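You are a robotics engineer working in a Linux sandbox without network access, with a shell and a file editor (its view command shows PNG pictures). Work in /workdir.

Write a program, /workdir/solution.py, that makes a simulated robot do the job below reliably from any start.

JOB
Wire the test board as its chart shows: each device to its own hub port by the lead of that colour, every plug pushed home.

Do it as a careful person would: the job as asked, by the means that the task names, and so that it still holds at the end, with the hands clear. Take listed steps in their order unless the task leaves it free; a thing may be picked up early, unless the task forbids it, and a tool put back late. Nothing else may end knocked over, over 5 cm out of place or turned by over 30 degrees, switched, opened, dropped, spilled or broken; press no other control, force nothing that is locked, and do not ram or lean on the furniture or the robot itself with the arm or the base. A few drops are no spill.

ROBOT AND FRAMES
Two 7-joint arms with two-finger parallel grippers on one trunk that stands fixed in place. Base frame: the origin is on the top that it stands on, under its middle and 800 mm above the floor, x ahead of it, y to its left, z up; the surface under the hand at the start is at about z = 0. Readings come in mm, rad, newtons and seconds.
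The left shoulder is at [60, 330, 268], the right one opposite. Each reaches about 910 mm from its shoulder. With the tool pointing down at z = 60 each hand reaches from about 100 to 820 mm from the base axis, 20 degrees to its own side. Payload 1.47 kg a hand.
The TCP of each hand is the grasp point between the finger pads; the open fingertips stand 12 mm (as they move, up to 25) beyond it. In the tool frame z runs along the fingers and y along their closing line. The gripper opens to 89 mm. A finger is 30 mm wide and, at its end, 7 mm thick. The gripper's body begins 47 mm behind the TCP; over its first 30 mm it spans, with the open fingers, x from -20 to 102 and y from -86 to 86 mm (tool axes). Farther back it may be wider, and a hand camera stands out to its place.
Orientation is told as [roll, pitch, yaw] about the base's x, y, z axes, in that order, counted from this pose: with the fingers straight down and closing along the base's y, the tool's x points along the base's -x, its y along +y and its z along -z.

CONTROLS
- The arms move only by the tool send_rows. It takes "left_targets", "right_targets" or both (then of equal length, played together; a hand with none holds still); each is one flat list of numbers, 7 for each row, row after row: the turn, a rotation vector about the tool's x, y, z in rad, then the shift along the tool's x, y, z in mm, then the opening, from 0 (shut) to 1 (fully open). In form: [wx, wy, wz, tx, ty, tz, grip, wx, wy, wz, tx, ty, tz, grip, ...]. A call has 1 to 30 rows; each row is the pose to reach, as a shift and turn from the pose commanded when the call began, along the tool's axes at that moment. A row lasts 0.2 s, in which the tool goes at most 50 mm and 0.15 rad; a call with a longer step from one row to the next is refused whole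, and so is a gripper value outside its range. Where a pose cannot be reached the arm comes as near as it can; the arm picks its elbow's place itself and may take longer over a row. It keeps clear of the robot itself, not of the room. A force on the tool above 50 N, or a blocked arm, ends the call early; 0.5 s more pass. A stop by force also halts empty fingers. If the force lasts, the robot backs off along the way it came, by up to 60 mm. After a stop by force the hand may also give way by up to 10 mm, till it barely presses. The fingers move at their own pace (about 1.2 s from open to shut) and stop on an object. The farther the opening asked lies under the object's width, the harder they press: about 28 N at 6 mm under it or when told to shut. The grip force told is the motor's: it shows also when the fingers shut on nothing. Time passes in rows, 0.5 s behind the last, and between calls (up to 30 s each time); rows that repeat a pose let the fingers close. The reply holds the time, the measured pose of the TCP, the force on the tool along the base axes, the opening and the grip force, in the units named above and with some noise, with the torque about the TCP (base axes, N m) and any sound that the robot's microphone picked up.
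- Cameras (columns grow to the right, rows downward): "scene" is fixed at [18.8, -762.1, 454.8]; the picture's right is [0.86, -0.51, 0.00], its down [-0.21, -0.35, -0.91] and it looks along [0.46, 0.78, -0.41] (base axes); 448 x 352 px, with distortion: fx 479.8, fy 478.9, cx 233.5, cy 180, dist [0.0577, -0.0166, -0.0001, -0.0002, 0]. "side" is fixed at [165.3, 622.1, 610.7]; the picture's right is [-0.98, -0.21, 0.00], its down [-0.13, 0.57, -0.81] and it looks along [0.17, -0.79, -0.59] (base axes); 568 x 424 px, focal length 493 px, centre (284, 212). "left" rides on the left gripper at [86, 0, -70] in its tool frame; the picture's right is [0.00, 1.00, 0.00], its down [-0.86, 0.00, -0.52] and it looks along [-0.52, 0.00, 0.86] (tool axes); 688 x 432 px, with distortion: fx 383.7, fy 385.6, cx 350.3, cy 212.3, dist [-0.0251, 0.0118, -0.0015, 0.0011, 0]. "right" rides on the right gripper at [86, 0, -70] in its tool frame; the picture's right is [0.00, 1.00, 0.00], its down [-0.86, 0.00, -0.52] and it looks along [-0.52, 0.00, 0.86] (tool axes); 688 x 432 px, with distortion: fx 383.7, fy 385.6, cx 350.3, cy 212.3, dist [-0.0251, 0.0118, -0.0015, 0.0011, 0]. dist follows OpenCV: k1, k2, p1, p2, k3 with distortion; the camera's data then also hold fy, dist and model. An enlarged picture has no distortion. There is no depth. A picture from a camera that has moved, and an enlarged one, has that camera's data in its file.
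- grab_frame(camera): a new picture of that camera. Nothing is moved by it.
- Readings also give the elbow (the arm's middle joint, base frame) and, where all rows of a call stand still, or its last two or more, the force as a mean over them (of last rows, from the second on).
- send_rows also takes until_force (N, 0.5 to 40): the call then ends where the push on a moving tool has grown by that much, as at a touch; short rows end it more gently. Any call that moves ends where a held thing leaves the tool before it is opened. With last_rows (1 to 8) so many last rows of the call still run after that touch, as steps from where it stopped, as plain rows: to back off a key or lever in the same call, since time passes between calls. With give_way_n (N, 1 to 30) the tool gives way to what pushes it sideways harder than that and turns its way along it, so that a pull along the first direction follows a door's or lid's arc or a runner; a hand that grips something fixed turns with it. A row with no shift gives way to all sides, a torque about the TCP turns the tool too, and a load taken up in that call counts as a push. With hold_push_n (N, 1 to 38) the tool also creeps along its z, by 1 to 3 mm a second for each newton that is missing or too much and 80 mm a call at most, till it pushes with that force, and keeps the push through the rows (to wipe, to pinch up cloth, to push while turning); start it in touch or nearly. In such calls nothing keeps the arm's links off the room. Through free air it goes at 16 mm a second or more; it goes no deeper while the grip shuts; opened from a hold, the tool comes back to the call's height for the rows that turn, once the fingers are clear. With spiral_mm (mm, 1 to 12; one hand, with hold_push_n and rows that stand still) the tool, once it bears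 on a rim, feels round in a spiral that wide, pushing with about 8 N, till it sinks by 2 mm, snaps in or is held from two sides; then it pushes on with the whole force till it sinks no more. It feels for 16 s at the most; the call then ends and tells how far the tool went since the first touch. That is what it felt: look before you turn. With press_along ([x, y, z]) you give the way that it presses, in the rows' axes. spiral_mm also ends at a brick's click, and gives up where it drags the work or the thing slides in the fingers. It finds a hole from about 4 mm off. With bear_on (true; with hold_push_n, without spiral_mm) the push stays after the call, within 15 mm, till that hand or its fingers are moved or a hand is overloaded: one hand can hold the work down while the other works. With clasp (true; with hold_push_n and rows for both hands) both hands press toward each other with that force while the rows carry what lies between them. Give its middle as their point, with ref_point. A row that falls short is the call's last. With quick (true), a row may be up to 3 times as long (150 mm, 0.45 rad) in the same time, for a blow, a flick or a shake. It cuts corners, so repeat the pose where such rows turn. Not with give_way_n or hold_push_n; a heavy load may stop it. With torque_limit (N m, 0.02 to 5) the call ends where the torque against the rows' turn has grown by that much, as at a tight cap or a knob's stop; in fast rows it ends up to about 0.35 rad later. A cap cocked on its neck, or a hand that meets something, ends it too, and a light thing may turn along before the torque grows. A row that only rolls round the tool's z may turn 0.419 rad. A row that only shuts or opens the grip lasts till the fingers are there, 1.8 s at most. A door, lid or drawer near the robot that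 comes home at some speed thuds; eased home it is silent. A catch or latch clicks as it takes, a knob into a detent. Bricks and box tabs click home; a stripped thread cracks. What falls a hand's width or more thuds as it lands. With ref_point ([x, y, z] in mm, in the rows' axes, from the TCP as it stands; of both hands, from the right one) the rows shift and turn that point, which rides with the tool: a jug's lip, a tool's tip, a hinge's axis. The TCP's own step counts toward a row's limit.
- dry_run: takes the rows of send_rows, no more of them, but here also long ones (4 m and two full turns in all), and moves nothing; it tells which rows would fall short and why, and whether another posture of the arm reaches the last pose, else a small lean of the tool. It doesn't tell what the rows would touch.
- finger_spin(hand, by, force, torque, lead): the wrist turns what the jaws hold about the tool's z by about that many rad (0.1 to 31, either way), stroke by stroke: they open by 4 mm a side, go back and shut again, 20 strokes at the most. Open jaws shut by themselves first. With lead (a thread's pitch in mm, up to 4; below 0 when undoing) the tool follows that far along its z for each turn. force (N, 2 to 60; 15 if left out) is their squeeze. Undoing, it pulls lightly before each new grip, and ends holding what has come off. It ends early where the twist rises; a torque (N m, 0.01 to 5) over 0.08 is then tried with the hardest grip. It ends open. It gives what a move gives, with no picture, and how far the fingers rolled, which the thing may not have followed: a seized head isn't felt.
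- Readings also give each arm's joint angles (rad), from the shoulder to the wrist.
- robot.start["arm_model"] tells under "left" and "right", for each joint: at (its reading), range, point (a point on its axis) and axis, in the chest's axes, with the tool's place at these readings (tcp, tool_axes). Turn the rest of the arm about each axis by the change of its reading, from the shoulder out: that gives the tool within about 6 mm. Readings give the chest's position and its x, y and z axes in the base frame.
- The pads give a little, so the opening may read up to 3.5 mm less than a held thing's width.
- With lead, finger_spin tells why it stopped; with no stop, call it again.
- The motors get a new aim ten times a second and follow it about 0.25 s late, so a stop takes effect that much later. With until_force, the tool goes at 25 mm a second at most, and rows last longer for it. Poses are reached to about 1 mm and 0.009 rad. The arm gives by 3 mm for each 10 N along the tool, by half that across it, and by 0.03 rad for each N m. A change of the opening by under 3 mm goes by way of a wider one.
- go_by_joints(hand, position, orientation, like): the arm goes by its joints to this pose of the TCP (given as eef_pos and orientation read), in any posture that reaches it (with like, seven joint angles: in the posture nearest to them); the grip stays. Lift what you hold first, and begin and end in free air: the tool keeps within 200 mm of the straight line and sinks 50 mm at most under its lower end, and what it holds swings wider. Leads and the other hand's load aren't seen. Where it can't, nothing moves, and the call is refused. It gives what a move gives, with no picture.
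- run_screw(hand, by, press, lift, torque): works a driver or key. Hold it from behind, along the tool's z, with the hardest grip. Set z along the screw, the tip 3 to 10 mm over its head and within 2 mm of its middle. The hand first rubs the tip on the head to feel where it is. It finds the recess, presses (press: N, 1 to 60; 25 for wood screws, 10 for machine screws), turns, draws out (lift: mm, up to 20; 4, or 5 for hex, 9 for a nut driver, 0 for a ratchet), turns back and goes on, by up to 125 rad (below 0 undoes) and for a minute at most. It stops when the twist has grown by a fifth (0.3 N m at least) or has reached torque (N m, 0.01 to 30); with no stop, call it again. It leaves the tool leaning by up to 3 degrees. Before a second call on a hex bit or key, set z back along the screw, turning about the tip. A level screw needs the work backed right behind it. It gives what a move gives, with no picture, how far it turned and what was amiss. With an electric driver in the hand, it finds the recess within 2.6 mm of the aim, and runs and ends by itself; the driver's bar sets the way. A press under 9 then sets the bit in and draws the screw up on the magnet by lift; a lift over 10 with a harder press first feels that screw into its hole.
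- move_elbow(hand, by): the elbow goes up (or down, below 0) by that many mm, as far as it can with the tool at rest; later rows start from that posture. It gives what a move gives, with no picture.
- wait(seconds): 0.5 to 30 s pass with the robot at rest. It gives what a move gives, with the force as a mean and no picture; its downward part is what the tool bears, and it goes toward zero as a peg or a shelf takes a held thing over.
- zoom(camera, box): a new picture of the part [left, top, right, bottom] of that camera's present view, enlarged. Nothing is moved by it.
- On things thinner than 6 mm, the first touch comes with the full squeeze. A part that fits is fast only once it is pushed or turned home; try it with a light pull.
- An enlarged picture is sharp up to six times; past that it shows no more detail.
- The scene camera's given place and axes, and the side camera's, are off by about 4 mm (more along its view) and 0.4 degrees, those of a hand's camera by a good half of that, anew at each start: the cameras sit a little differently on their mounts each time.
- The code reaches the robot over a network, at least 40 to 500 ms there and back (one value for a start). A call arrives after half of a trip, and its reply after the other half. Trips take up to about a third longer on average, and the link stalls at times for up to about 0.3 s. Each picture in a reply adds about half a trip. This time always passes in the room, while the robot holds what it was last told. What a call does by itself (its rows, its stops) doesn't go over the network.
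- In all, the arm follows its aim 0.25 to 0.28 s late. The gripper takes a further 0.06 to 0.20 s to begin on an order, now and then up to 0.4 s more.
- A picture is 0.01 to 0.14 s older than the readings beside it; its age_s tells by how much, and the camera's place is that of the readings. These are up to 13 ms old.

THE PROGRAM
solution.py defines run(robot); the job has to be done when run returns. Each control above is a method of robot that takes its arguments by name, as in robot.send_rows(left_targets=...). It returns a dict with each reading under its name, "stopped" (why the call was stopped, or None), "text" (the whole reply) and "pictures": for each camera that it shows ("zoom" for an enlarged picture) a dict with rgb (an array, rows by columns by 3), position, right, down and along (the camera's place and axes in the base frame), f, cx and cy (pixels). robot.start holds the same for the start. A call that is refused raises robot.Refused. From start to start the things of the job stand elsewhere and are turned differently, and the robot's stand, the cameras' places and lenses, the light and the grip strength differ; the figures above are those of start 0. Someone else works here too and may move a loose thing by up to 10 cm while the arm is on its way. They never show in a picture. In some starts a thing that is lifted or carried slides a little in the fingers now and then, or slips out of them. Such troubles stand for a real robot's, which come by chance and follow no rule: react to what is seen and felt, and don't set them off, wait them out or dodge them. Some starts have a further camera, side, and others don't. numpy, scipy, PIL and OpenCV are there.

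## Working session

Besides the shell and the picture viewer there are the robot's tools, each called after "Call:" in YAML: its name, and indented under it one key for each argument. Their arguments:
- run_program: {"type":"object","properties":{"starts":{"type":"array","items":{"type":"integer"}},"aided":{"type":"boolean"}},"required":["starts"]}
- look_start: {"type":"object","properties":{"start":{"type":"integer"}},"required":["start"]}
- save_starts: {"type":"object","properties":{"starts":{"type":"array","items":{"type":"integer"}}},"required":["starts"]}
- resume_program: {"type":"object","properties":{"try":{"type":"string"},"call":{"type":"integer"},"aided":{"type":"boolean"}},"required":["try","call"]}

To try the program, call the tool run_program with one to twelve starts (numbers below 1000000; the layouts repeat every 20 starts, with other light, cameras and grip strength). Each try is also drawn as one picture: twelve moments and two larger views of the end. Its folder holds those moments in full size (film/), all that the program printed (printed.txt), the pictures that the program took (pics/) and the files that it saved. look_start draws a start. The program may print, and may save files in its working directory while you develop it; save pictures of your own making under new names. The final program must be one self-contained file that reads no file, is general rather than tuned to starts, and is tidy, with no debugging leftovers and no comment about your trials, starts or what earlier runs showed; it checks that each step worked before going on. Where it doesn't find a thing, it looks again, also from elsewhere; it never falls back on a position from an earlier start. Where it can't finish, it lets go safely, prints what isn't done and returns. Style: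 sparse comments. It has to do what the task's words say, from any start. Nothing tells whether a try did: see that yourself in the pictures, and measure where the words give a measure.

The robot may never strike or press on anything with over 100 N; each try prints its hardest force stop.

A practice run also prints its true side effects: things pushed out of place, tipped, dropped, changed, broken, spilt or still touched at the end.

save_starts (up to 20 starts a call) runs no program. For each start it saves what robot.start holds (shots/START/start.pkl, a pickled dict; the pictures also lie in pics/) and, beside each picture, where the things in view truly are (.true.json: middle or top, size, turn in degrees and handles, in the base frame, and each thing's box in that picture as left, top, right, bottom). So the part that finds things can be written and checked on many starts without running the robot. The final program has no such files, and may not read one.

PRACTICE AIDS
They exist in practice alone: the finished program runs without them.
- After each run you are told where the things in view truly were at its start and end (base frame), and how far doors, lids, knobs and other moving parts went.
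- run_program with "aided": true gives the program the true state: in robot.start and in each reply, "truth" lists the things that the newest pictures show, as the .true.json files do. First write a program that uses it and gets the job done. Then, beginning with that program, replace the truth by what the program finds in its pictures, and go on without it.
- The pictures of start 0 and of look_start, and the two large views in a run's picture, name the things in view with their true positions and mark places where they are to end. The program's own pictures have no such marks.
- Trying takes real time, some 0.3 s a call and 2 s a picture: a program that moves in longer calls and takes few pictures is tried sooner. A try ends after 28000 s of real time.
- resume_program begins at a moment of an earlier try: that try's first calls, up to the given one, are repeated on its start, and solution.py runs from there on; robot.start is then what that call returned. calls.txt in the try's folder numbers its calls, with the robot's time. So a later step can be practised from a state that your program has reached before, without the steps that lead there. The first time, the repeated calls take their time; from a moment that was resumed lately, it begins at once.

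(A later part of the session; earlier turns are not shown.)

Call:
run_program:
  starts: [604,606,608,609,611,612,615,617,613,614,616,619]

```text
start 604: the program ran to its end; ended at 633 s after 239 calls; force stops 0; side effects: none; picture: runs/027_start604/film.png
truly, at the start (base frame, mm): green lead middle [214.0, 157.0, 3.0]; green plug middle [344.0, 148.0, 7.0], turned -108.0 degrees; green plug middle [324.0, 88.0, 7.0], turned -108.0 degrees; red lead middle [212.0, -9.0, 3.0]; red plug middle [332.0, 41.0, 7.0], turned -82.0 degrees; red plug middle [342.0, -22.0, 7.0], turned -82.0 degrees; blue lead middle [290.0, -170.0, 3.0]; blue plug middle [388.0, -84.0, 7.0], turned -63.0 degrees; blue plug middle [417.0, -141.0, 7.0], turned -63.0 degrees; yellow lead middle [204.0, -228.0, 4.0]; yellow plug middle [333.0, -229.0, 7.0], turned -105.0 degrees; yellow plug middle [319.0, -293.0, 7.0], turned -105.0 degrees; blue chip capsule middle [162.0, 215.0, 6.0], turned 180.0 degrees
truly, at the end (base frame, mm): green lead middle [329.0, 11.0, 28.0]; green plug middle [438.0, -79.0, 39.0], turned -90.0 degrees; green plug middle [439.0, 80.0, 40.0], turned 13.0 degrees; red lead middle [322.0, -102.0, 20.0]; red plug middle [439.0, -3.0, 40.0], turned -90.0 degrees; red plug middle [439.0, -200.0, 40.0], turned -90.0 degrees; blue lead middle [319.0, -201.0, 17.0]; blue plug middle [439.0, -117.0, 40.0], turned -90.0 degrees; blue plug middle [438.0, -285.0, 40.0], turned -90.0 degrees; yellow lead middle [324.0, 51.0, 21.0]; yellow plug middle [439.0, 165.0, 40.0], turned -90.0 degrees; yellow plug middle [439.0, -41.0, 40.0], turned -90.0 degrees; carrier leaflet middle [449.0, 520.0, 133.0], turned -90.0 degrees
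All four leads are wired as the chart shows, every plug pushed home.

start 606: the program ran to its end; ended at 626 s after 239 calls; force stops 0; side effects: none; picture: runs/027_start606/film.png
truly, at the start (base frame, mm): green lead middle [225.0, 190.0, 3.0]; green plug middle [355.0, 186.0, 7.0], turned -106.0 degrees; green plug middle [337.0, 124.0, 7.0], turned -106.0 degrees; red lead middle [248.0, -23.0, 3.0]; red plug middle [374.0, 10.0, 7.0], turned -89.0 degrees; red plug middle [375.0, -54.0, 7.0], turned -89.0 degrees; blue lead middle [258.0, -134.0, 3.0]; blue plug middle [387.0, -113.0, 7.0], turned -95.0 degrees; blue plug middle [381.0, -177.0, 7.0], turned -95.0 degrees; yellow lead middle [215.0, -254.0, 3.0]; yellow plug middle [341.0, -221.0, 7.0], turned -89.0 degrees; yellow plug middle [342.0, -285.0, 7.0], turned -89.0 degrees; blue chip capsule middle [162.0, 215.0, 6.0], turned 180.0 degrees; brass ballast ring middle [172.0, 265.0, 6.0], turned 180.0 degrees
truly, at the end (base frame, mm): green lead middle [330.0, 11.0, 29.0]; green plug middle [439.0, -79.0, 40.0], turned -90.0 degrees; green plug middle [439.0, 80.0, 40.0], turned 86.0 degrees; red lead middle [322.0, -102.0, 20.0]; red plug middle [439.0, -3.0, 40.0], turned -90.0 degrees; red plug middle [439.0, -200.0, 40.0], turned -90.0 degrees; blue lead middle [319.0, -201.0, 17.0]; blue plug middle [439.0, -117.0, 40.0], turned -90.0 degrees; blue plug middle [439.0, -285.0, 40.0], turned -90.0 degrees; yellow lead middle [324.0, 52.0, 21.0]; yellow plug middle [439.0, 165.0, 40.0], turned -90.0 degrees; yellow plug middle [439.0, -41.0, 40.0], turned -90.0 degrees; carrier leaflet middle [449.0, 520.0, 133.0], turned -90.0 degrees; red funnel insert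 middle [230.0, 445.0, 14.0], turned 180.0 degrees; numbered carrier body middle [168.0, 442.0, 15.0], turned -160.0 degrees; ribbed carrier foot middle [197.0, 510.0, 9.0], turned 180.0 degrees
All four leads are wired as the chart shows, every plug pushed home.

start 608: the program ran to its end; ended at 680 s after 238 calls; force stops 0; side effects: none; picture: runs/027_start608/film.png
truly, at the start (base frame, mm): green lead middle [233.0, 56.0, 3.0]; green plug middle [331.0, 141.0, 7.0], turned -63.0 degrees; green plug middle [360.0, 84.0, 7.0], turned -63.0 degrees; red lead middle [275.0, -42.0, 3.0]; red plug middle [392.0, 17.0, 7.0], turned -78.0 degrees; red plug middle [406.0, -46.0, 7.0], turned -78.0 degrees; blue lead middle [234.0, -199.0, 5.0]; blue plug middle [332.0, -111.0, 7.0], turned -59.0 degrees; blue plug middle [360.0, -170.0, 7.0], turned -62.0 degrees; yellow lead middle [275.0, -271.0, 3.0]; yellow plug middle [404.0, -254.0, 7.0], turned -96.0 degrees; yellow plug middle [398.0, -317.0, 7.0], turned -94.0 degrees; blue chip capsule middle [162.0, 215.0, 6.0], turned 180.0 degrees; brass ballast ring middle [172.0, 265.0, 6.0], turned 180.0 degrees
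truly, at the end (base frame, mm): green lead middle [318.0, -1.0, 19.0]; green plug middle [439.0, 80.0, 40.0], turned -90.0 degrees; green plug middle [439.0, -79.0, 40.0], turned -90.0 degrees; red lead middle [322.0, -102.0, 19.0]; red plug middle [439.0, -3.0, 40.0], turned -90.0 degrees; red plug middle [439.0, -200.0, 40.0], turned -90.0 degrees; blue lead middle [320.0, -201.0, 17.0]; blue plug middle [439.0, -117.0, 40.0], turned -90.0 degrees; blue plug middle [439.0, -285.0, 40.0], turned -90.0 degrees; yellow lead middle [323.0, 60.0, 22.0]; yellow plug middle [439.0, 165.0, 40.0], turned -90.0 degrees; yellow plug middle [439.0, -41.0, 40.0], turned -90.0 degrees; carrier leaflet middle [449.0, 520.0, 133.0], turned -90.0 degrees; red funnel insert middle [230.0, 445.0, 14.0], turned 180.0 degrees; numbered carrier body middle [168.0, 442.0, 15.0], turned -160.0 degrees; ribbed carrier foot middle [197.0, 510.0, 9.0], turned 180.0 degrees
All four leads are wired as the chart shows, every plug pushed home.

start 609: the program ran to its end; ended at 653 s after 257 calls; force stops 0; side effects: none; picture: runs/027_start609/film.png
truly, at the start (base frame, mm): green lead middle [133.0, 43.0, 3.0]; green plug middle [260.0, 74.0, 7.0], turned -91.0 degrees; green plug middle [259.0, 10.0, 7.0], turned -92.0 degrees; red lead middle [253.0, -12.0, 3.0]; red plug middle [367.0, 51.0, 7.0], turned -76.0 degrees; red plug middle [384.0, -11.0, 7.0], turned -75.0 degrees; blue lead middle [209.0, -154.0, 3.0]; blue plug middle [328.0, -100.0, 7.0], turned -80.0 degrees; blue plug middle [339.0, -163.0, 7.0], turned -80.0 degrees; yellow lead middle [278.0, -202.0, 3.0]; yellow plug middle [407.0, -170.0, 7.0], turned -124.0 degrees; yellow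 plug middle [371.0, -223.0, 7.0], turned -124.0 degrees; blue chip capsule middle [162.0, 215.0, 6.0], turned 180.0 degrees; brass ballast ring middle [172.0, 265.0, 6.0], turned 180.0 degrees
truly, at the end (base frame, mm): green lead middle [319.0, -1.0, 18.0]; green plug middle [439.0, 80.0, 40.0], turned -90.0 degrees; green plug middle [439.0, -79.0, 40.0], turned -90.0 degrees; red lead middle [322.0, -102.0, 18.0]; red plug middle [439.0, -3.0, 40.0], turned -90.0 degrees; red plug middle [438.0, -200.0, 40.0], turned -90.0 degrees; blue lead middle [319.0, -201.0, 16.0]; blue plug middle [439.0, -117.0, 40.0], turned -90.0 degrees; blue plug middle [438.0, -285.0, 39.0], turned -90.0 degrees; yellow lead middle [336.0, 33.0, 22.0]; yellow plug middle [439.0, 165.0, 40.0], turned -90.0 degrees; yellow plug middle [439.0, -41.0, 39.0], turned -90.0 degrees; carrier leaflet middle [449.0, 520.0, 133.0], turned -90.0 degrees; red funnel insert middle [230.0, 445.0, 14.0], turned 180.0 degrees; numbered carrier body middle [168.0, 442.0, 15.0], turned -160.0 degrees; ribbed carrier foot middle [197.0, 510.0, 9.0], turned 180.0 degrees
All four leads are wired as the chart shows, every plug pushed home.

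start 611: the program ran to its end; ended at 658 s after 239 calls; force stops 0; side effects: none; picture: runs/027_start611/film.png
truly, at the start (base frame, mm): green lead middle [217.0, 178.0, 3.0]; green plug middle [353.0, 176.0, 7.0], turned -120.0 degrees; green plug middle [321.0, 121.0, 7.0], turned -120.0 degrees; red lead middle [240.0, -14.0, 3.0]; red plug middle [346.0, 63.0, 7.0], turned -68.0 degrees; red plug middle [370.0, 4.0, 7.0], turned -68.0 degrees; blue lead middle [246.0, -133.0, 3.0]; blue plug middle [370.0, -94.0, 7.0], turned -86.0 degrees; blue plug middle [375.0, -158.0, 7.0], turned -86.0 degrees; yellow lead middle [244.0, -228.0, 3.0]; yellow plug middle [375.0, -231.0, 7.0], turned -106.0 degrees; yellow plug middle [357.0, -292.0, 7.0], turned -106.0 degrees; blue chip capsule middle [162.0, 215.0, 6.0], turned 180.0 degrees
truly, at the end (base frame, mm): green lead middle [329.0, 17.0, 28.0]; green plug middle [439.0, -79.0, 40.0], turned -90.0 degrees; green plug middle [439.0, 80.0, 40.0], turned -163.0 degrees; red lead middle [322.0, -102.0, 19.0]; red plug middle [439.0, -3.0, 40.0], turned -90.0 degrees; red plug middle [438.0, -200.0, 40.0], turned -90.0 degrees; blue lead middle [319.0, -201.0, 17.0]; blue plug middle [439.0, -117.0, 40.0], turned -90.0 degrees; blue plug middle [438.0, -285.0, 40.0], turned -90.0 degrees; yellow lead middle [323.0, 57.0, 21.0]; yellow plug middle [439.0, 165.0, 40.0], turned -90.0 degrees; yellow plug middle [439.0, -41.0, 40.0], turned -90.0 degrees; carrier leaflet middle [449.0, 520.0, 133.0], turned -90.0 degrees
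All four leads are wired as the chart shows, every plug pushed home.

start 612: the program ran to its end; ended at 696 s after 240 calls; force stops 0; side effects: none; picture: runs/027_start612/film.png
truly, at the start (base frame, mm): green lead middle [166.0, 98.0, 4.0]; green plug middle [289.0, 144.0, 7.0], turned -84.0 degrees; green plug middle [296.0, 80.0, 7.0], turned -84.0 degrees; red lead middle [282.0, 81.0, 3.0]; red plug middle [404.0, 129.0, 7.0], turned -83.0 degrees; red plug middle [412.0, 65.0, 7.0], turned -83.0 degrees; blue lead middle [239.0, -139.0, 4.0]; blue plug middle [366.0, -93.0, 7.0], turned -84.0 degrees; blue plug middle [364.0, -162.0, 7.0], turned -83.0 degrees; yellow lead middle [246.0, -217.0, 3.0]; yellow plug middle [377.0, -221.0, 7.0], turned -100.0 degrees; yellow plug middle [359.0, -281.0, 7.0], turned -107.0 degrees
truly, at the end (base frame, mm): green lead middle [318.0, 0.0, 21.0]; green plug middle [439.0, 80.0, 40.0], turned -90.0 degrees; green plug middle [439.0, -79.0, 40.0], turned -146.0 degrees; red lead middle [322.0, -102.0, 18.0]; red plug middle [439.0, -3.0, 40.0], turned -90.0 degrees; red plug middle [439.0, -200.0, 40.0], turned -90.0 degrees; blue lead middle [320.0, -201.0, 17.0]; blue plug middle [439.0, -117.0, 40.0], turned -90.0 degrees; blue plug middle [439.0, -285.0, 40.0], turned -90.0 degrees; yellow lead middle [323.0, 60.0, 21.0]; yellow plug middle [439.0, 165.0, 40.0], turned -90.0 degrees; yellow plug middle [439.0, -41.0, 40.0], turned -90.0 degrees; carrier leaflet middle [449.0, 520.0, 133.0], turned -90.0 degrees
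All four leads are wired as the chart shows, every plug pushed home.

start 615: the program ran to its end; ended at 604 s after 239 calls; force stops 0; side effects: none; picture: runs/027_start615/film.png
truly, at the start (base frame, mm): green lead middle [235.0, 134.0, 3.0]; green plug middle [353.0, 190.0, 7.0], turned -79.0 degrees; green plug middle [365.0, 127.0, 7.0], turned -79.0 degrees; red lead middle [281.0, 19.0, 3.0]; red plug middle [411.0, 35.0, 7.0], turned -97.0 degrees; red plug middle [403.0, -28.0, 7.0], turned -97.0 degrees; blue lead middle [222.0, -83.0, 3.0]; blue plug middle [353.0, -83.0, 7.0], turned -104.0 degrees; blue plug middle [337.0, -145.0, 7.0], turned -104.0 degrees; yellow lead middle [214.0, -270.0, 3.0]; yellow plug middle [338.0, -231.0, 7.0], turned -86.0 degrees; yellow plug middle [342.0, -295.0, 7.0], turned -86.0 degrees
truly, at the end (base frame, mm): green lead middle [330.0, 12.0, 29.0]; green plug middle [439.0, -79.0, 40.0], turned -90.0 degrees; green plug middle [439.0, 80.0, 40.0], turned -75.0 degrees; red lead middle [322.0, -102.0, 20.0]; red plug middle [439.0, -3.0, 40.0], turned -90.0 degrees; red plug middle [439.0, -200.0, 40.0], turned -90.0 degrees; blue lead middle [319.0, -201.0, 17.0]; blue plug middle [439.0, -117.0, 40.0], turned -90.0 degrees; blue plug middle [439.0, -285.0, 40.0], turned -90.0 degrees; yellow lead middle [324.0, 51.0, 21.0]; yellow plug middle [439.0, 165.0, 40.0], turned -90.0 degrees; yellow plug middle [439.0, -41.0, 40.0], turned -90.0 degrees; carrier leaflet middle [449.0, 520.0, 133.0], turned -90.0 degrees; red funnel insert middle [230.0, 445.0, 14.0], turned 180.0 degrees
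All four leads are wired as the chart shows, every plug pushed home.

start 617: the program ran to its end; ended at 653 s after 220 calls; force stops 0; side effects: none; picture: runs/027_start617/film.png
truly, at the start (base frame, mm): green lead middle [144.0, 66.0, 3.0]; green plug middle [257.0, 130.0, 7.0], turned -75.0 degrees; green plug middle [274.0, 68.0, 7.0], turned -75.0 degrees; red lead middle [291.0, 31.0, 3.0]; red plug middle [407.0, 97.0, 7.0], turned -79.0 degrees; red plug middle [419.0, 34.0, 7.0], turned -79.0 degrees; blue lead middle [263.0, -222.0, 3.0]; blue plug middle [346.0, -122.0, 7.0], turned -56.0 degrees; blue plug middle [384.0, -174.0, 7.0], turned -55.0 degrees; yellow lead middle [153.0, -195.0, 4.0]; yellow plug middle [267.0, -132.0, 7.0], turned -76.0 degrees; yellow plug middle [284.0, -200.0, 7.0], turned -78.0 degrees; blue chip capsule middle [162.0, 215.0, 6.0], turned 180.0 degrees; brass ballast ring middle [172.0, 265.0, 6.0], turned 180.0 degrees
truly, at the end (base frame, mm): green lead middle [318.0, 0.0, 19.0]; green plug middle [439.0, 80.0, 40.0], turned -90.0 degrees; green plug middle [439.0, -79.0, 40.0], turned -90.0 degrees; red lead middle [322.0, -103.0, 21.0]; red plug middle [439.0, -3.0, 40.0], turned -90.0 degrees; red plug middle [439.0, -200.0, 40.0], turned -90.0 degrees; blue lead middle [328.0, -207.0, 27.0]; blue plug middle [439.0, -285.0, 40.0], turned 158.0 degrees; blue plug middle [439.0, -117.0, 40.0], turned -90.0 degrees; yellow lead middle [323.0, 59.0, 22.0]; yellow plug middle [439.0, 165.0, 40.0], turned -90.0 degrees; yellow plug middle [439.0, -41.0, 40.0], turned -90.0 degrees; carrier leaflet middle [449.0, 520.0, 133.0], turned -90.0 degrees; red funnel insert middle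 [230.0, 445.0, 14.0], turned 180.0 degrees; numbered carrier body middle [168.0, 442.0, 15.0], turned -160.0 degrees; ribbed carrier foot middle [197.0, 510.0, 9.0], turned 180.0 degrees
All four leads are wired as the chart shows, every plug pushed home.

start 613: the program ran to its end; ended at 593 s after 238 calls; force stops 0; side effects: none; picture: runs/027_start613/film.png
truly, at the start (base frame, mm): green lead middle [163.0, 73.0, 3.0]; green plug middle [280.0, 132.0, 7.0], turned -77.0 degrees; green plug middle [294.0, 69.0, 7.0], turned -77.0 degrees; red lead middle [297.0, 97.0, 6.0]; red plug middle [426.0, 87.0, 7.0], turned -109.0 degrees; red plug middle [405.0, 26.0, 7.0], turned -109.0 degrees; blue lead middle [204.0, -109.0, 4.0]; blue plug middle [345.0, -67.0, 7.0], turned -81.0 degrees; blue plug middle [311.0, -133.0, 7.0], turned -73.0 degrees; yellow lead middle [238.0, -194.0, 4.0]; yellow plug middle [351.0, -200.0, 7.0], turned -118.0 degrees; yellow plug middle [363.0, -267.0, 7.0], turned -112.0 degrees; blue chip capsule middle [162.0, 265.0, 6.0], turned 180.0 degrees; brass ballast ring middle [172.0, 315.0, 6.0], turned 180.0 degrees; carrier leaflet middle [449.0, 570.0, 133.0], turned -90.0 degrees
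truly, at the end (base frame, mm): green lead middle [319.0, 51.0, 19.0]; green plug middle [439.0, 130.0, 40.0], turned -90.0 degrees; green plug middle [439.0, -29.0, 40.0], turned -90.0 degrees; red lead middle [321.0, -50.0, 20.0]; red plug middle [439.0, 47.0, 40.0], turned -90.0 degrees; red plug middle [438.0, -150.0, 40.0], turned -91.0 degrees; blue lead middle [319.0, -155.0, 21.0]; blue plug middle [438.0, -67.0, 40.0], turned -19.0 degrees; blue plug middle [438.0, -235.0, 40.0], turned -90.0 degrees; yellow lead middle [323.0, 108.0, 21.0]; yellow plug middle [439.0, 215.0, 40.0], turned -90.0 degrees; yellow plug middle [439.0, 9.0, 40.0], turned -90.0 degrees; carrier leaflet middle [449.0, 570.0, 133.0], turned -90.0 degrees; red funnel insert middle [230.0, 495.0, 14.0], turned 180.0 degrees; numbered carrier body middle [168.0, 492.0, 15.0], turned -160.0 degrees; brass ballast ring middle [172.0, 315.0, 6.0], turned 180.0 degrees
All four leads are wired as the chart shows, every plug pushed home.

start 614: the program ran to its end; ended at 607 s after 239 calls; force stops 0; side effects: none; picture: runs/027_start614/film.png
truly, at the start (base frame, mm): green lead middle [169.0, -29.0, 3.0]; green plug middle [288.0, 25.0, 7.0], turned -80.0 degrees; green plug middle [299.0, -39.0, 7.0], turned -80.0 degrees; red lead middle [269.0, -93.0, 3.0]; red plug middle [404.0, -88.0, 7.0], turned -115.0 degrees; red plug middle [377.0, -146.0, 7.0], turned -115.0 degrees; blue lead middle [197.0, -258.0, 4.0]; blue plug middle [309.0, -200.0, 7.0], turned -80.0 degrees; blue plug middle [335.0, -273.0, 7.0], turned -83.0 degrees; yellow lead middle [210.0, -301.0, 4.0]; yellow plug middle [334.0, -340.0, 7.0], turned -123.0 degrees; yellow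 plug middle [300.0, -394.0, 7.0], turned -119.0 degrees; blue chip capsule middle [162.0, 115.0, 6.0], turned 180.0 degrees
truly, at the end (base frame, mm): green lead middle [318.0, -98.0, 18.0]; green plug middle [439.0, -20.0, 40.0], turned -90.0 degrees; green plug middle [438.0, -179.0, 39.0], turned -90.0 degrees; red lead middle [323.0, -210.0, 18.0]; red plug middle [439.0, -103.0, 40.0], turned -90.0 degrees; red plug middle [438.0, -300.0, 39.0], turned -91.0 degrees; blue lead middle [319.0, -304.0, 17.0]; blue plug middle [438.0, -217.0, 40.0], turned -90.0 degrees; blue plug middle [438.0, -385.0, 40.0], turned -91.0 degrees; yellow lead middle [322.0, -42.0, 21.0]; yellow plug middle [439.0, 65.0, 40.0], turned -90.0 degrees; yellow plug middle [438.0, -141.0, 39.0], turned -90.0 degrees; carrier leaflet middle [449.0, 420.0, 133.0], turned -90.0 degrees
All four leads are wired as the chart shows, every plug pushed home.

start 616: the program ran to its end; ended at 673 s after 262 calls; force stops 0; side effects: none; picture: runs/027_start616/film.png
truly, at the start (base frame, mm): green lead middle [153.0, 46.0, 4.0]; green plug middle [277.0, 87.0, 7.0], turned -86.0 degrees; green plug middle [282.0, 22.0, 7.0], turned -86.0 degrees; red lead middle [284.0, 88.0, 3.0]; red plug middle [414.0, 74.0, 7.0], turned -110.0 degrees; red plug middle [392.0, 14.0, 7.0], turned -110.0 degrees; blue lead middle [225.0, -97.0, 3.0]; blue plug middle [355.0, -111.0, 7.0], turned -111.0 degrees; blue plug middle [332.0, -171.0, 7.0], turned -111.0 degrees; yellow lead middle [174.0, -302.0, 3.0]; yellow plug middle [300.0, -268.0, 7.0], turned -89.0 degrees; yellow plug middle [301.0, -332.0, 7.0], turned -89.0 degrees
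truly, at the end (base frame, mm): green lead middle [318.0, -46.0, 21.0]; green plug middle [439.0, 30.0, 40.0], turned -90.0 degrees; green plug middle [439.0, -129.0, 40.0], turned -46.0 degrees; red lead middle [329.0, -145.0, 29.0]; red plug middle [439.0, -250.0, 40.0], turned -90.0 degrees; red plug middle [439.0, -53.0, 40.0], turned 76.0 degrees; blue lead middle [319.0, -252.0, 18.0]; blue plug middle [439.0, -167.0, 40.0], turned -90.0 degrees; blue plug middle [438.0, -335.0, 40.0], turned -90.0 degrees; yellow lead middle [322.0, 9.0, 24.0]; yellow plug middle [439.0, 115.0, 40.0], turned -90.0 degrees; yellow plug middle [439.0, -91.0, 40.0], turned -90.0 degrees; carrier leaflet middle [449.0, 470.0, 133.0], turned -90.0 degrees; red funnel insert middle [230.0, 395.0, 14.0], turned 180.0 degrees; numbered carrier body middle [168.0, 392.0, 15.0], turned -160.0 degrees; ribbed carrier foot middle [197.0, 460.0, 9.0], turned 180.0 degrees
All four leads are wired as the chart shows, every plug pushed home.

start 619: the program ran to its end; ended at 664 s after 239 calls; force stops 0; side effects: none; picture: runs/027_start619/film.png
truly, at the start (base frame, mm): green lead middle [185.0, 246.0, 3.0]; green plug middle [312.0, 213.0, 7.0], turned -119.0 degrees; green plug middle [281.0, 157.0, 7.0], turned -119.0 degrees; red lead middle [272.0, 55.0, 3.0]; red plug middle [383.0, 124.0, 7.0], turned -72.0 degrees; red plug middle [402.0, 64.0, 7.0], turned -72.0 degrees; blue lead middle [236.0, -43.0, 3.0]; blue plug middle [359.0, 0.0, 7.0], turned -85.0 degrees; blue plug middle [365.0, -64.0, 7.0], turned -85.0 degrees; yellow lead middle [213.0, -171.0, 3.0]; yellow plug middle [343.0, -174.0, 7.0], turned -105.0 degrees; yellow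 plug middle [326.0, -235.0, 7.0], turned -105.0 degrees; blue chip capsule middle [162.0, 265.0, 6.0], turned 180.0 degrees; brass ballast ring middle [172.0, 315.0, 6.0], turned 180.0 degrees
truly, at the end (base frame, mm): green lead middle [330.0, 61.0, 28.0]; green plug middle [439.0, -29.0, 40.0], turned -90.0 degrees; green plug middle [439.0, 130.0, 40.0], turned -57.0 degrees; red lead middle [321.0, -52.0, 19.0]; red plug middle [439.0, 47.0, 40.0], turned -90.0 degrees; red plug middle [438.0, -150.0, 39.0], turned -90.0 degrees; blue lead middle [319.0, -151.0, 17.0]; blue plug middle [439.0, -67.0, 40.0], turned -90.0 degrees; blue plug middle [438.0, -235.0, 39.0], turned -90.0 degrees; yellow lead middle [323.0, 102.0, 21.0]; yellow plug middle [439.0, 215.0, 40.0], turned -90.0 degrees; yellow plug middle [438.0, 9.0, 39.0], turned -90.0 degrees; carrier leaflet middle [449.0, 570.0, 133.0], turned -90.0 degrees; red funnel insert middle [230.0, 495.0, 14.0], turned 180.0 degrees; numbered carrier body middle [168.0, 492.0, 15.0], turned -160.0 degrees; brass ballast ring middle [172.0, 315.0, 6.0], turned 180.0 degrees
All four leads are wired as the chart shows, every plug pushed home.
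```

```bash
cd /workdir; for s in 609 616; do echo == $s; cat runs/027_start$s/printed.txt; ls runs/027_start$s | head; awk '{print}' runs/027_start$s/calls.txt | cut -c1-110 | tail -45; done; grep -c spiral runs/027_*/calls.txt
```

```text
== 609
All four leads are wired as the chart shows, every plug pushed home.
calls.txt
film
film.png
pics
printed.txt
solution.py
213 514.3 s grab_frame
214 516.0 s dry_run
215 518.7 s send_rows
216 518.8 s grab_frame
217 519.8 s send_rows
218 522.1 s send_rows
219 523.6 s send_rows
220 525.2 s send_rows
221 546.0 s send_rows
222 550.6 s send_rows
223 573.6 s send_rows
224 586.5 s send_rows
225 598.4 s send_rows
226 599.7 s send_rows
227 601.9 s send_rows
228 604.2 s send_rows
229 605.0 s send_rows
230 606.6 s send_rows
231 608.3 s send_rows
232 610.9 s send_rows
233 611.0 s grab_frame
234 613.2 s send_rows
235 613.3 s grab_frame
236 615.2 s send_rows
237 615.3 s grab_frame
238 618.1 s dry_run
239 621.3 s send_rows
240 621.5 s grab_frame
241 622.6 s send_rows
242 624.9 s send_rows
243 626.4 s send_rows
244 627.8 s send_rows
245 636.6 s send_rows
246 637.9 s send_rows
247 640.0 s send_rows
248 642.2 s send_rows
249 643.1 s send_rows
250 644.7 s send_rows
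251 646.4 s send_rows
252 648.7 s send_rows
253 648.9 s grab_frame
254 650.9 s send_rows
255 651.0 s grab_frame
256 653.0 s send_rows
257 653.2 s grab_frame
== 616
All four leads are wired as the chart shows, every plug pushed home.
calls.txt
film
film.png
pics
printed.txt
solution.py
218 533.1 s grab_frame
219 535.0 s dry_run
220 537.7 s send_rows
221 537.9 s grab_frame
222 539.2 s send_rows
223 541.5 s send_rows
224 542.9 s send_rows
225 544.4 s send_rows
226 565.0 s send_rows
227 569.6 s send_rows
228 592.2 s send_rows
229 606.0 s send_rows
230 617.8 s send_rows
231 619.1 s send_rows
232 621.2 s send_rows
233 623.5 s send_rows
234 624.5 s send_rows
235 625.6 s send_rows
236 627.3 s send_rows
237 629.8 s send_rows
238 630.0 s grab_frame
239 632.3 s send_rows
240 632.5 s grab_frame
241 634.4 s send_rows
242 634.6 s grab_frame
243 637.0 s dry_run
244 640.5 s send_rows
245 640.8 s grab_frame
246 642.1 s send_rows
247 644.5 s send_rows
248 645.8 s send_rows
249 647.1 s send_rows
250 654.9 s send_rows
251 656.4 s send_rows
252 658.7 s send_rows
253 661.0 s send_rows
254 661.9 s send_rows
255 663.6 s send_rows
256 665.3 s send_rows
257 667.7 s send_rows
258 668.0 s grab_frame
259 670.1 s send_rows
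260 670.3 s grab_frame
261 672.4 s send_rows
262 672.6 s grab_frame
runs/027_start604/calls.txt:0
runs/027_start606/calls.txt:0
runs/027_start608/calls.txt:0
runs/027_start609/calls.txt:0
runs/027_start611/calls.txt:0
runs/027_start612/calls.txt:0
runs/027_start613/calls.txt:0
runs/027_start614/calls.txt:0
runs/027_start615/calls.txt:0
runs/027_start616/calls.txt:0
runs/027_start617/calls.txt:0
runs/027_start619/calls.txt:0
```

View /workdir/runs/027_start609/film.png

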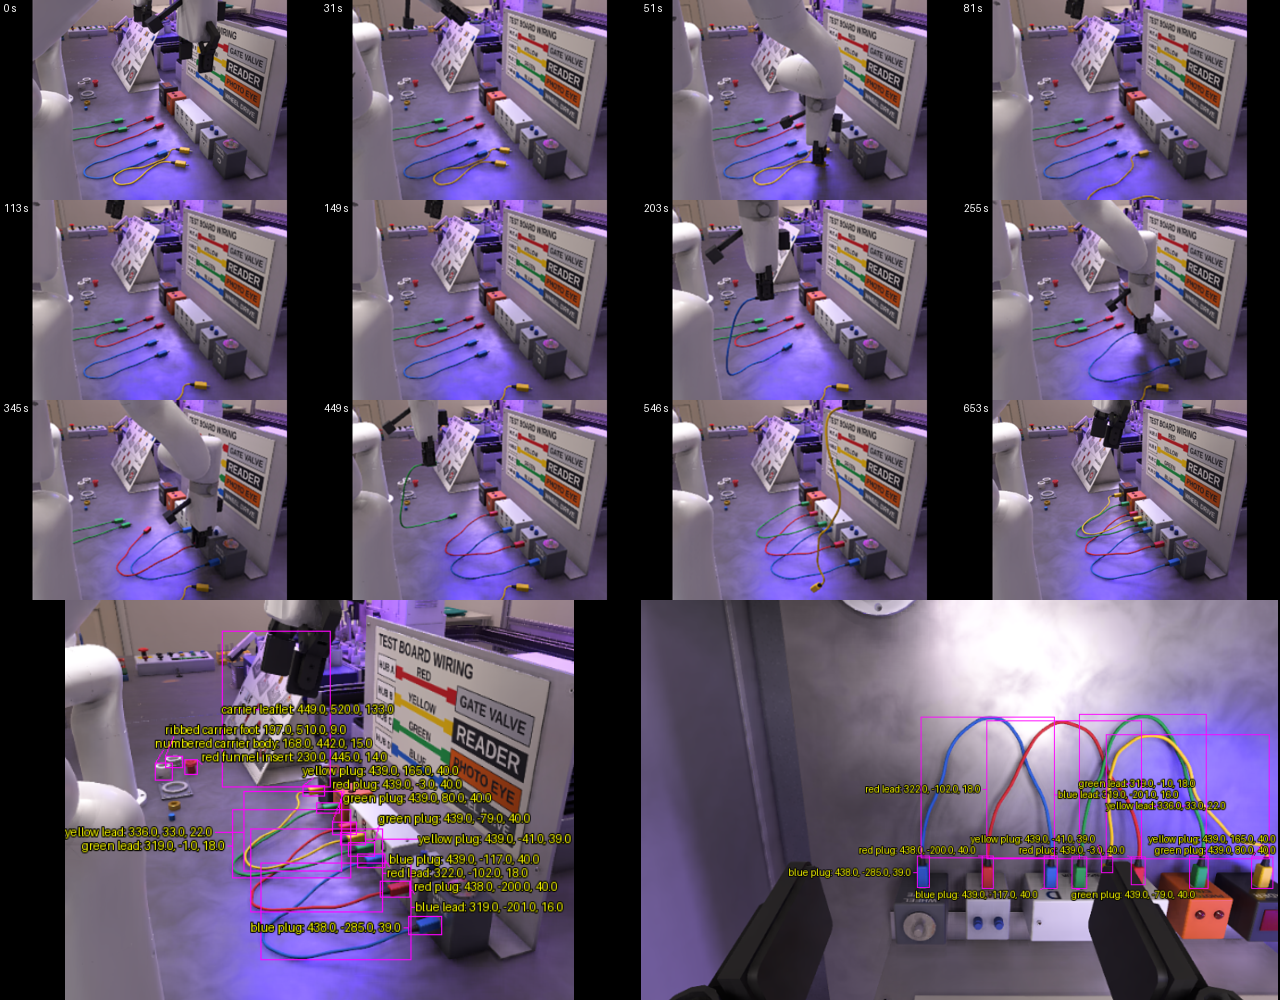

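View /workdir/runs/027_start616/film.png

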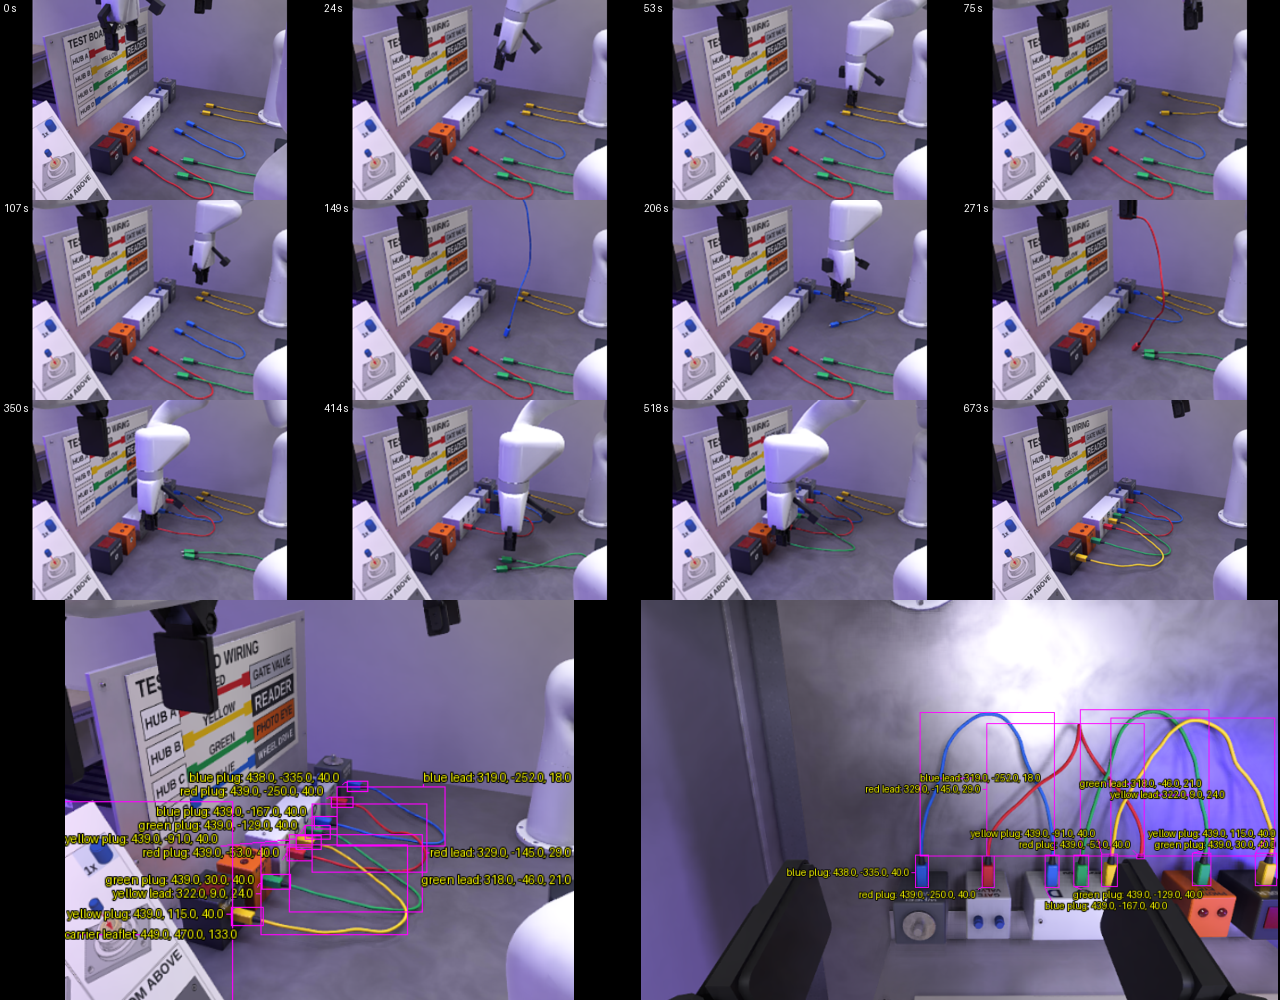

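```bash
cd /workdir; for s in 604 609 616; do echo == $s; python3 - $s <<'E'
import sys
L=[l.split() for l in open(f'/workdir/runs/027_start{sys.argv[1]}/calls.txt') if l[0].isdigit()]
s=''.join({'send_rows':'m','grab_frame':'P','dry_run':'d','go_by_joints':'J'}.get(l[3],'?') for l in L)
import re
t=[float(l[1]) for l in L]
for m in re.finditer(r'd+mP[mJ]*P?',s):
    n=m.group(0)
    print(f'{t[m.start()]:.0f}s:{n}({t[m.end()-1]-t[m.start()]:.0f}s)',end='  ')
print()
E
done
```

```text
== 604
45s:ddmPmmmmmmmmmmP(27s)  81s:ddmPmmmmmmmmmmP(27s)  116s:dmPmmmmmmmmmmmmmmmP(77s)  202s:dmPmmmmmmmmmmmmP(30s)  239s:dmPmmmmmmmmmmmmmmmP(78s)  325s:dmPmmmmmmmmmmmmP(34s)  368s:dmPmmmmmmmmmmmmmmmP(81s)  455s:dmPmmmmmmmmmmmmP(32s)  497s:dmPmmmmmmmmmmmmmmmmP(95s)  599s:dmPmmmmmmmmmmmmP(30s)  
== 609
45s:ddmPmmmmmmmmmmP(29s)  81s:ddmPmmmmmmmmmmP(28s)  116s:ddmPmmmmmmmmmmP(24s)  149s:dmPmmmmmmmmmmmmmmmP(79s)  236s:dmPmmmmmmmmmmmmP(31s)  274s:dmPmmmmmmmmmmmmmmmP(78s)  358s:dmPmmmmmmmmmmmmP(29s)  394s:dmPmmmmmmmmmmmmmmmmP(81s)  481s:dmPmmmmmmmmmmmmP(29s)  516s:dmPmmmmmmmmmmmmmmmmP(95s)  618s:dmPmmmmmmmmmmmmP(31s)  
== 616
46s:ddmPmmmmmmmmmmP(27s)  82s:ddmPmmmmmmmmmmP(28s)  118s:dmPmmmmmmmmmmmmmmmP(78s)  203s:dmPmmmmmmmmmmmmP(30s)  241s:dmPmmmmmmmmmmmmmmmP(79s)  328s:dmPmmmmmmmmmmmmP(31s)  409s:dmPmmmmmmmmmmmmmmmmP(82s)  498s:dmPmmmmmmmmmmmmP(31s)  535s:dmPmmmmmmmmmmmmmmmmP(95s)  637s:dmPmmmmmmmmmmmmP(31s)  
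```

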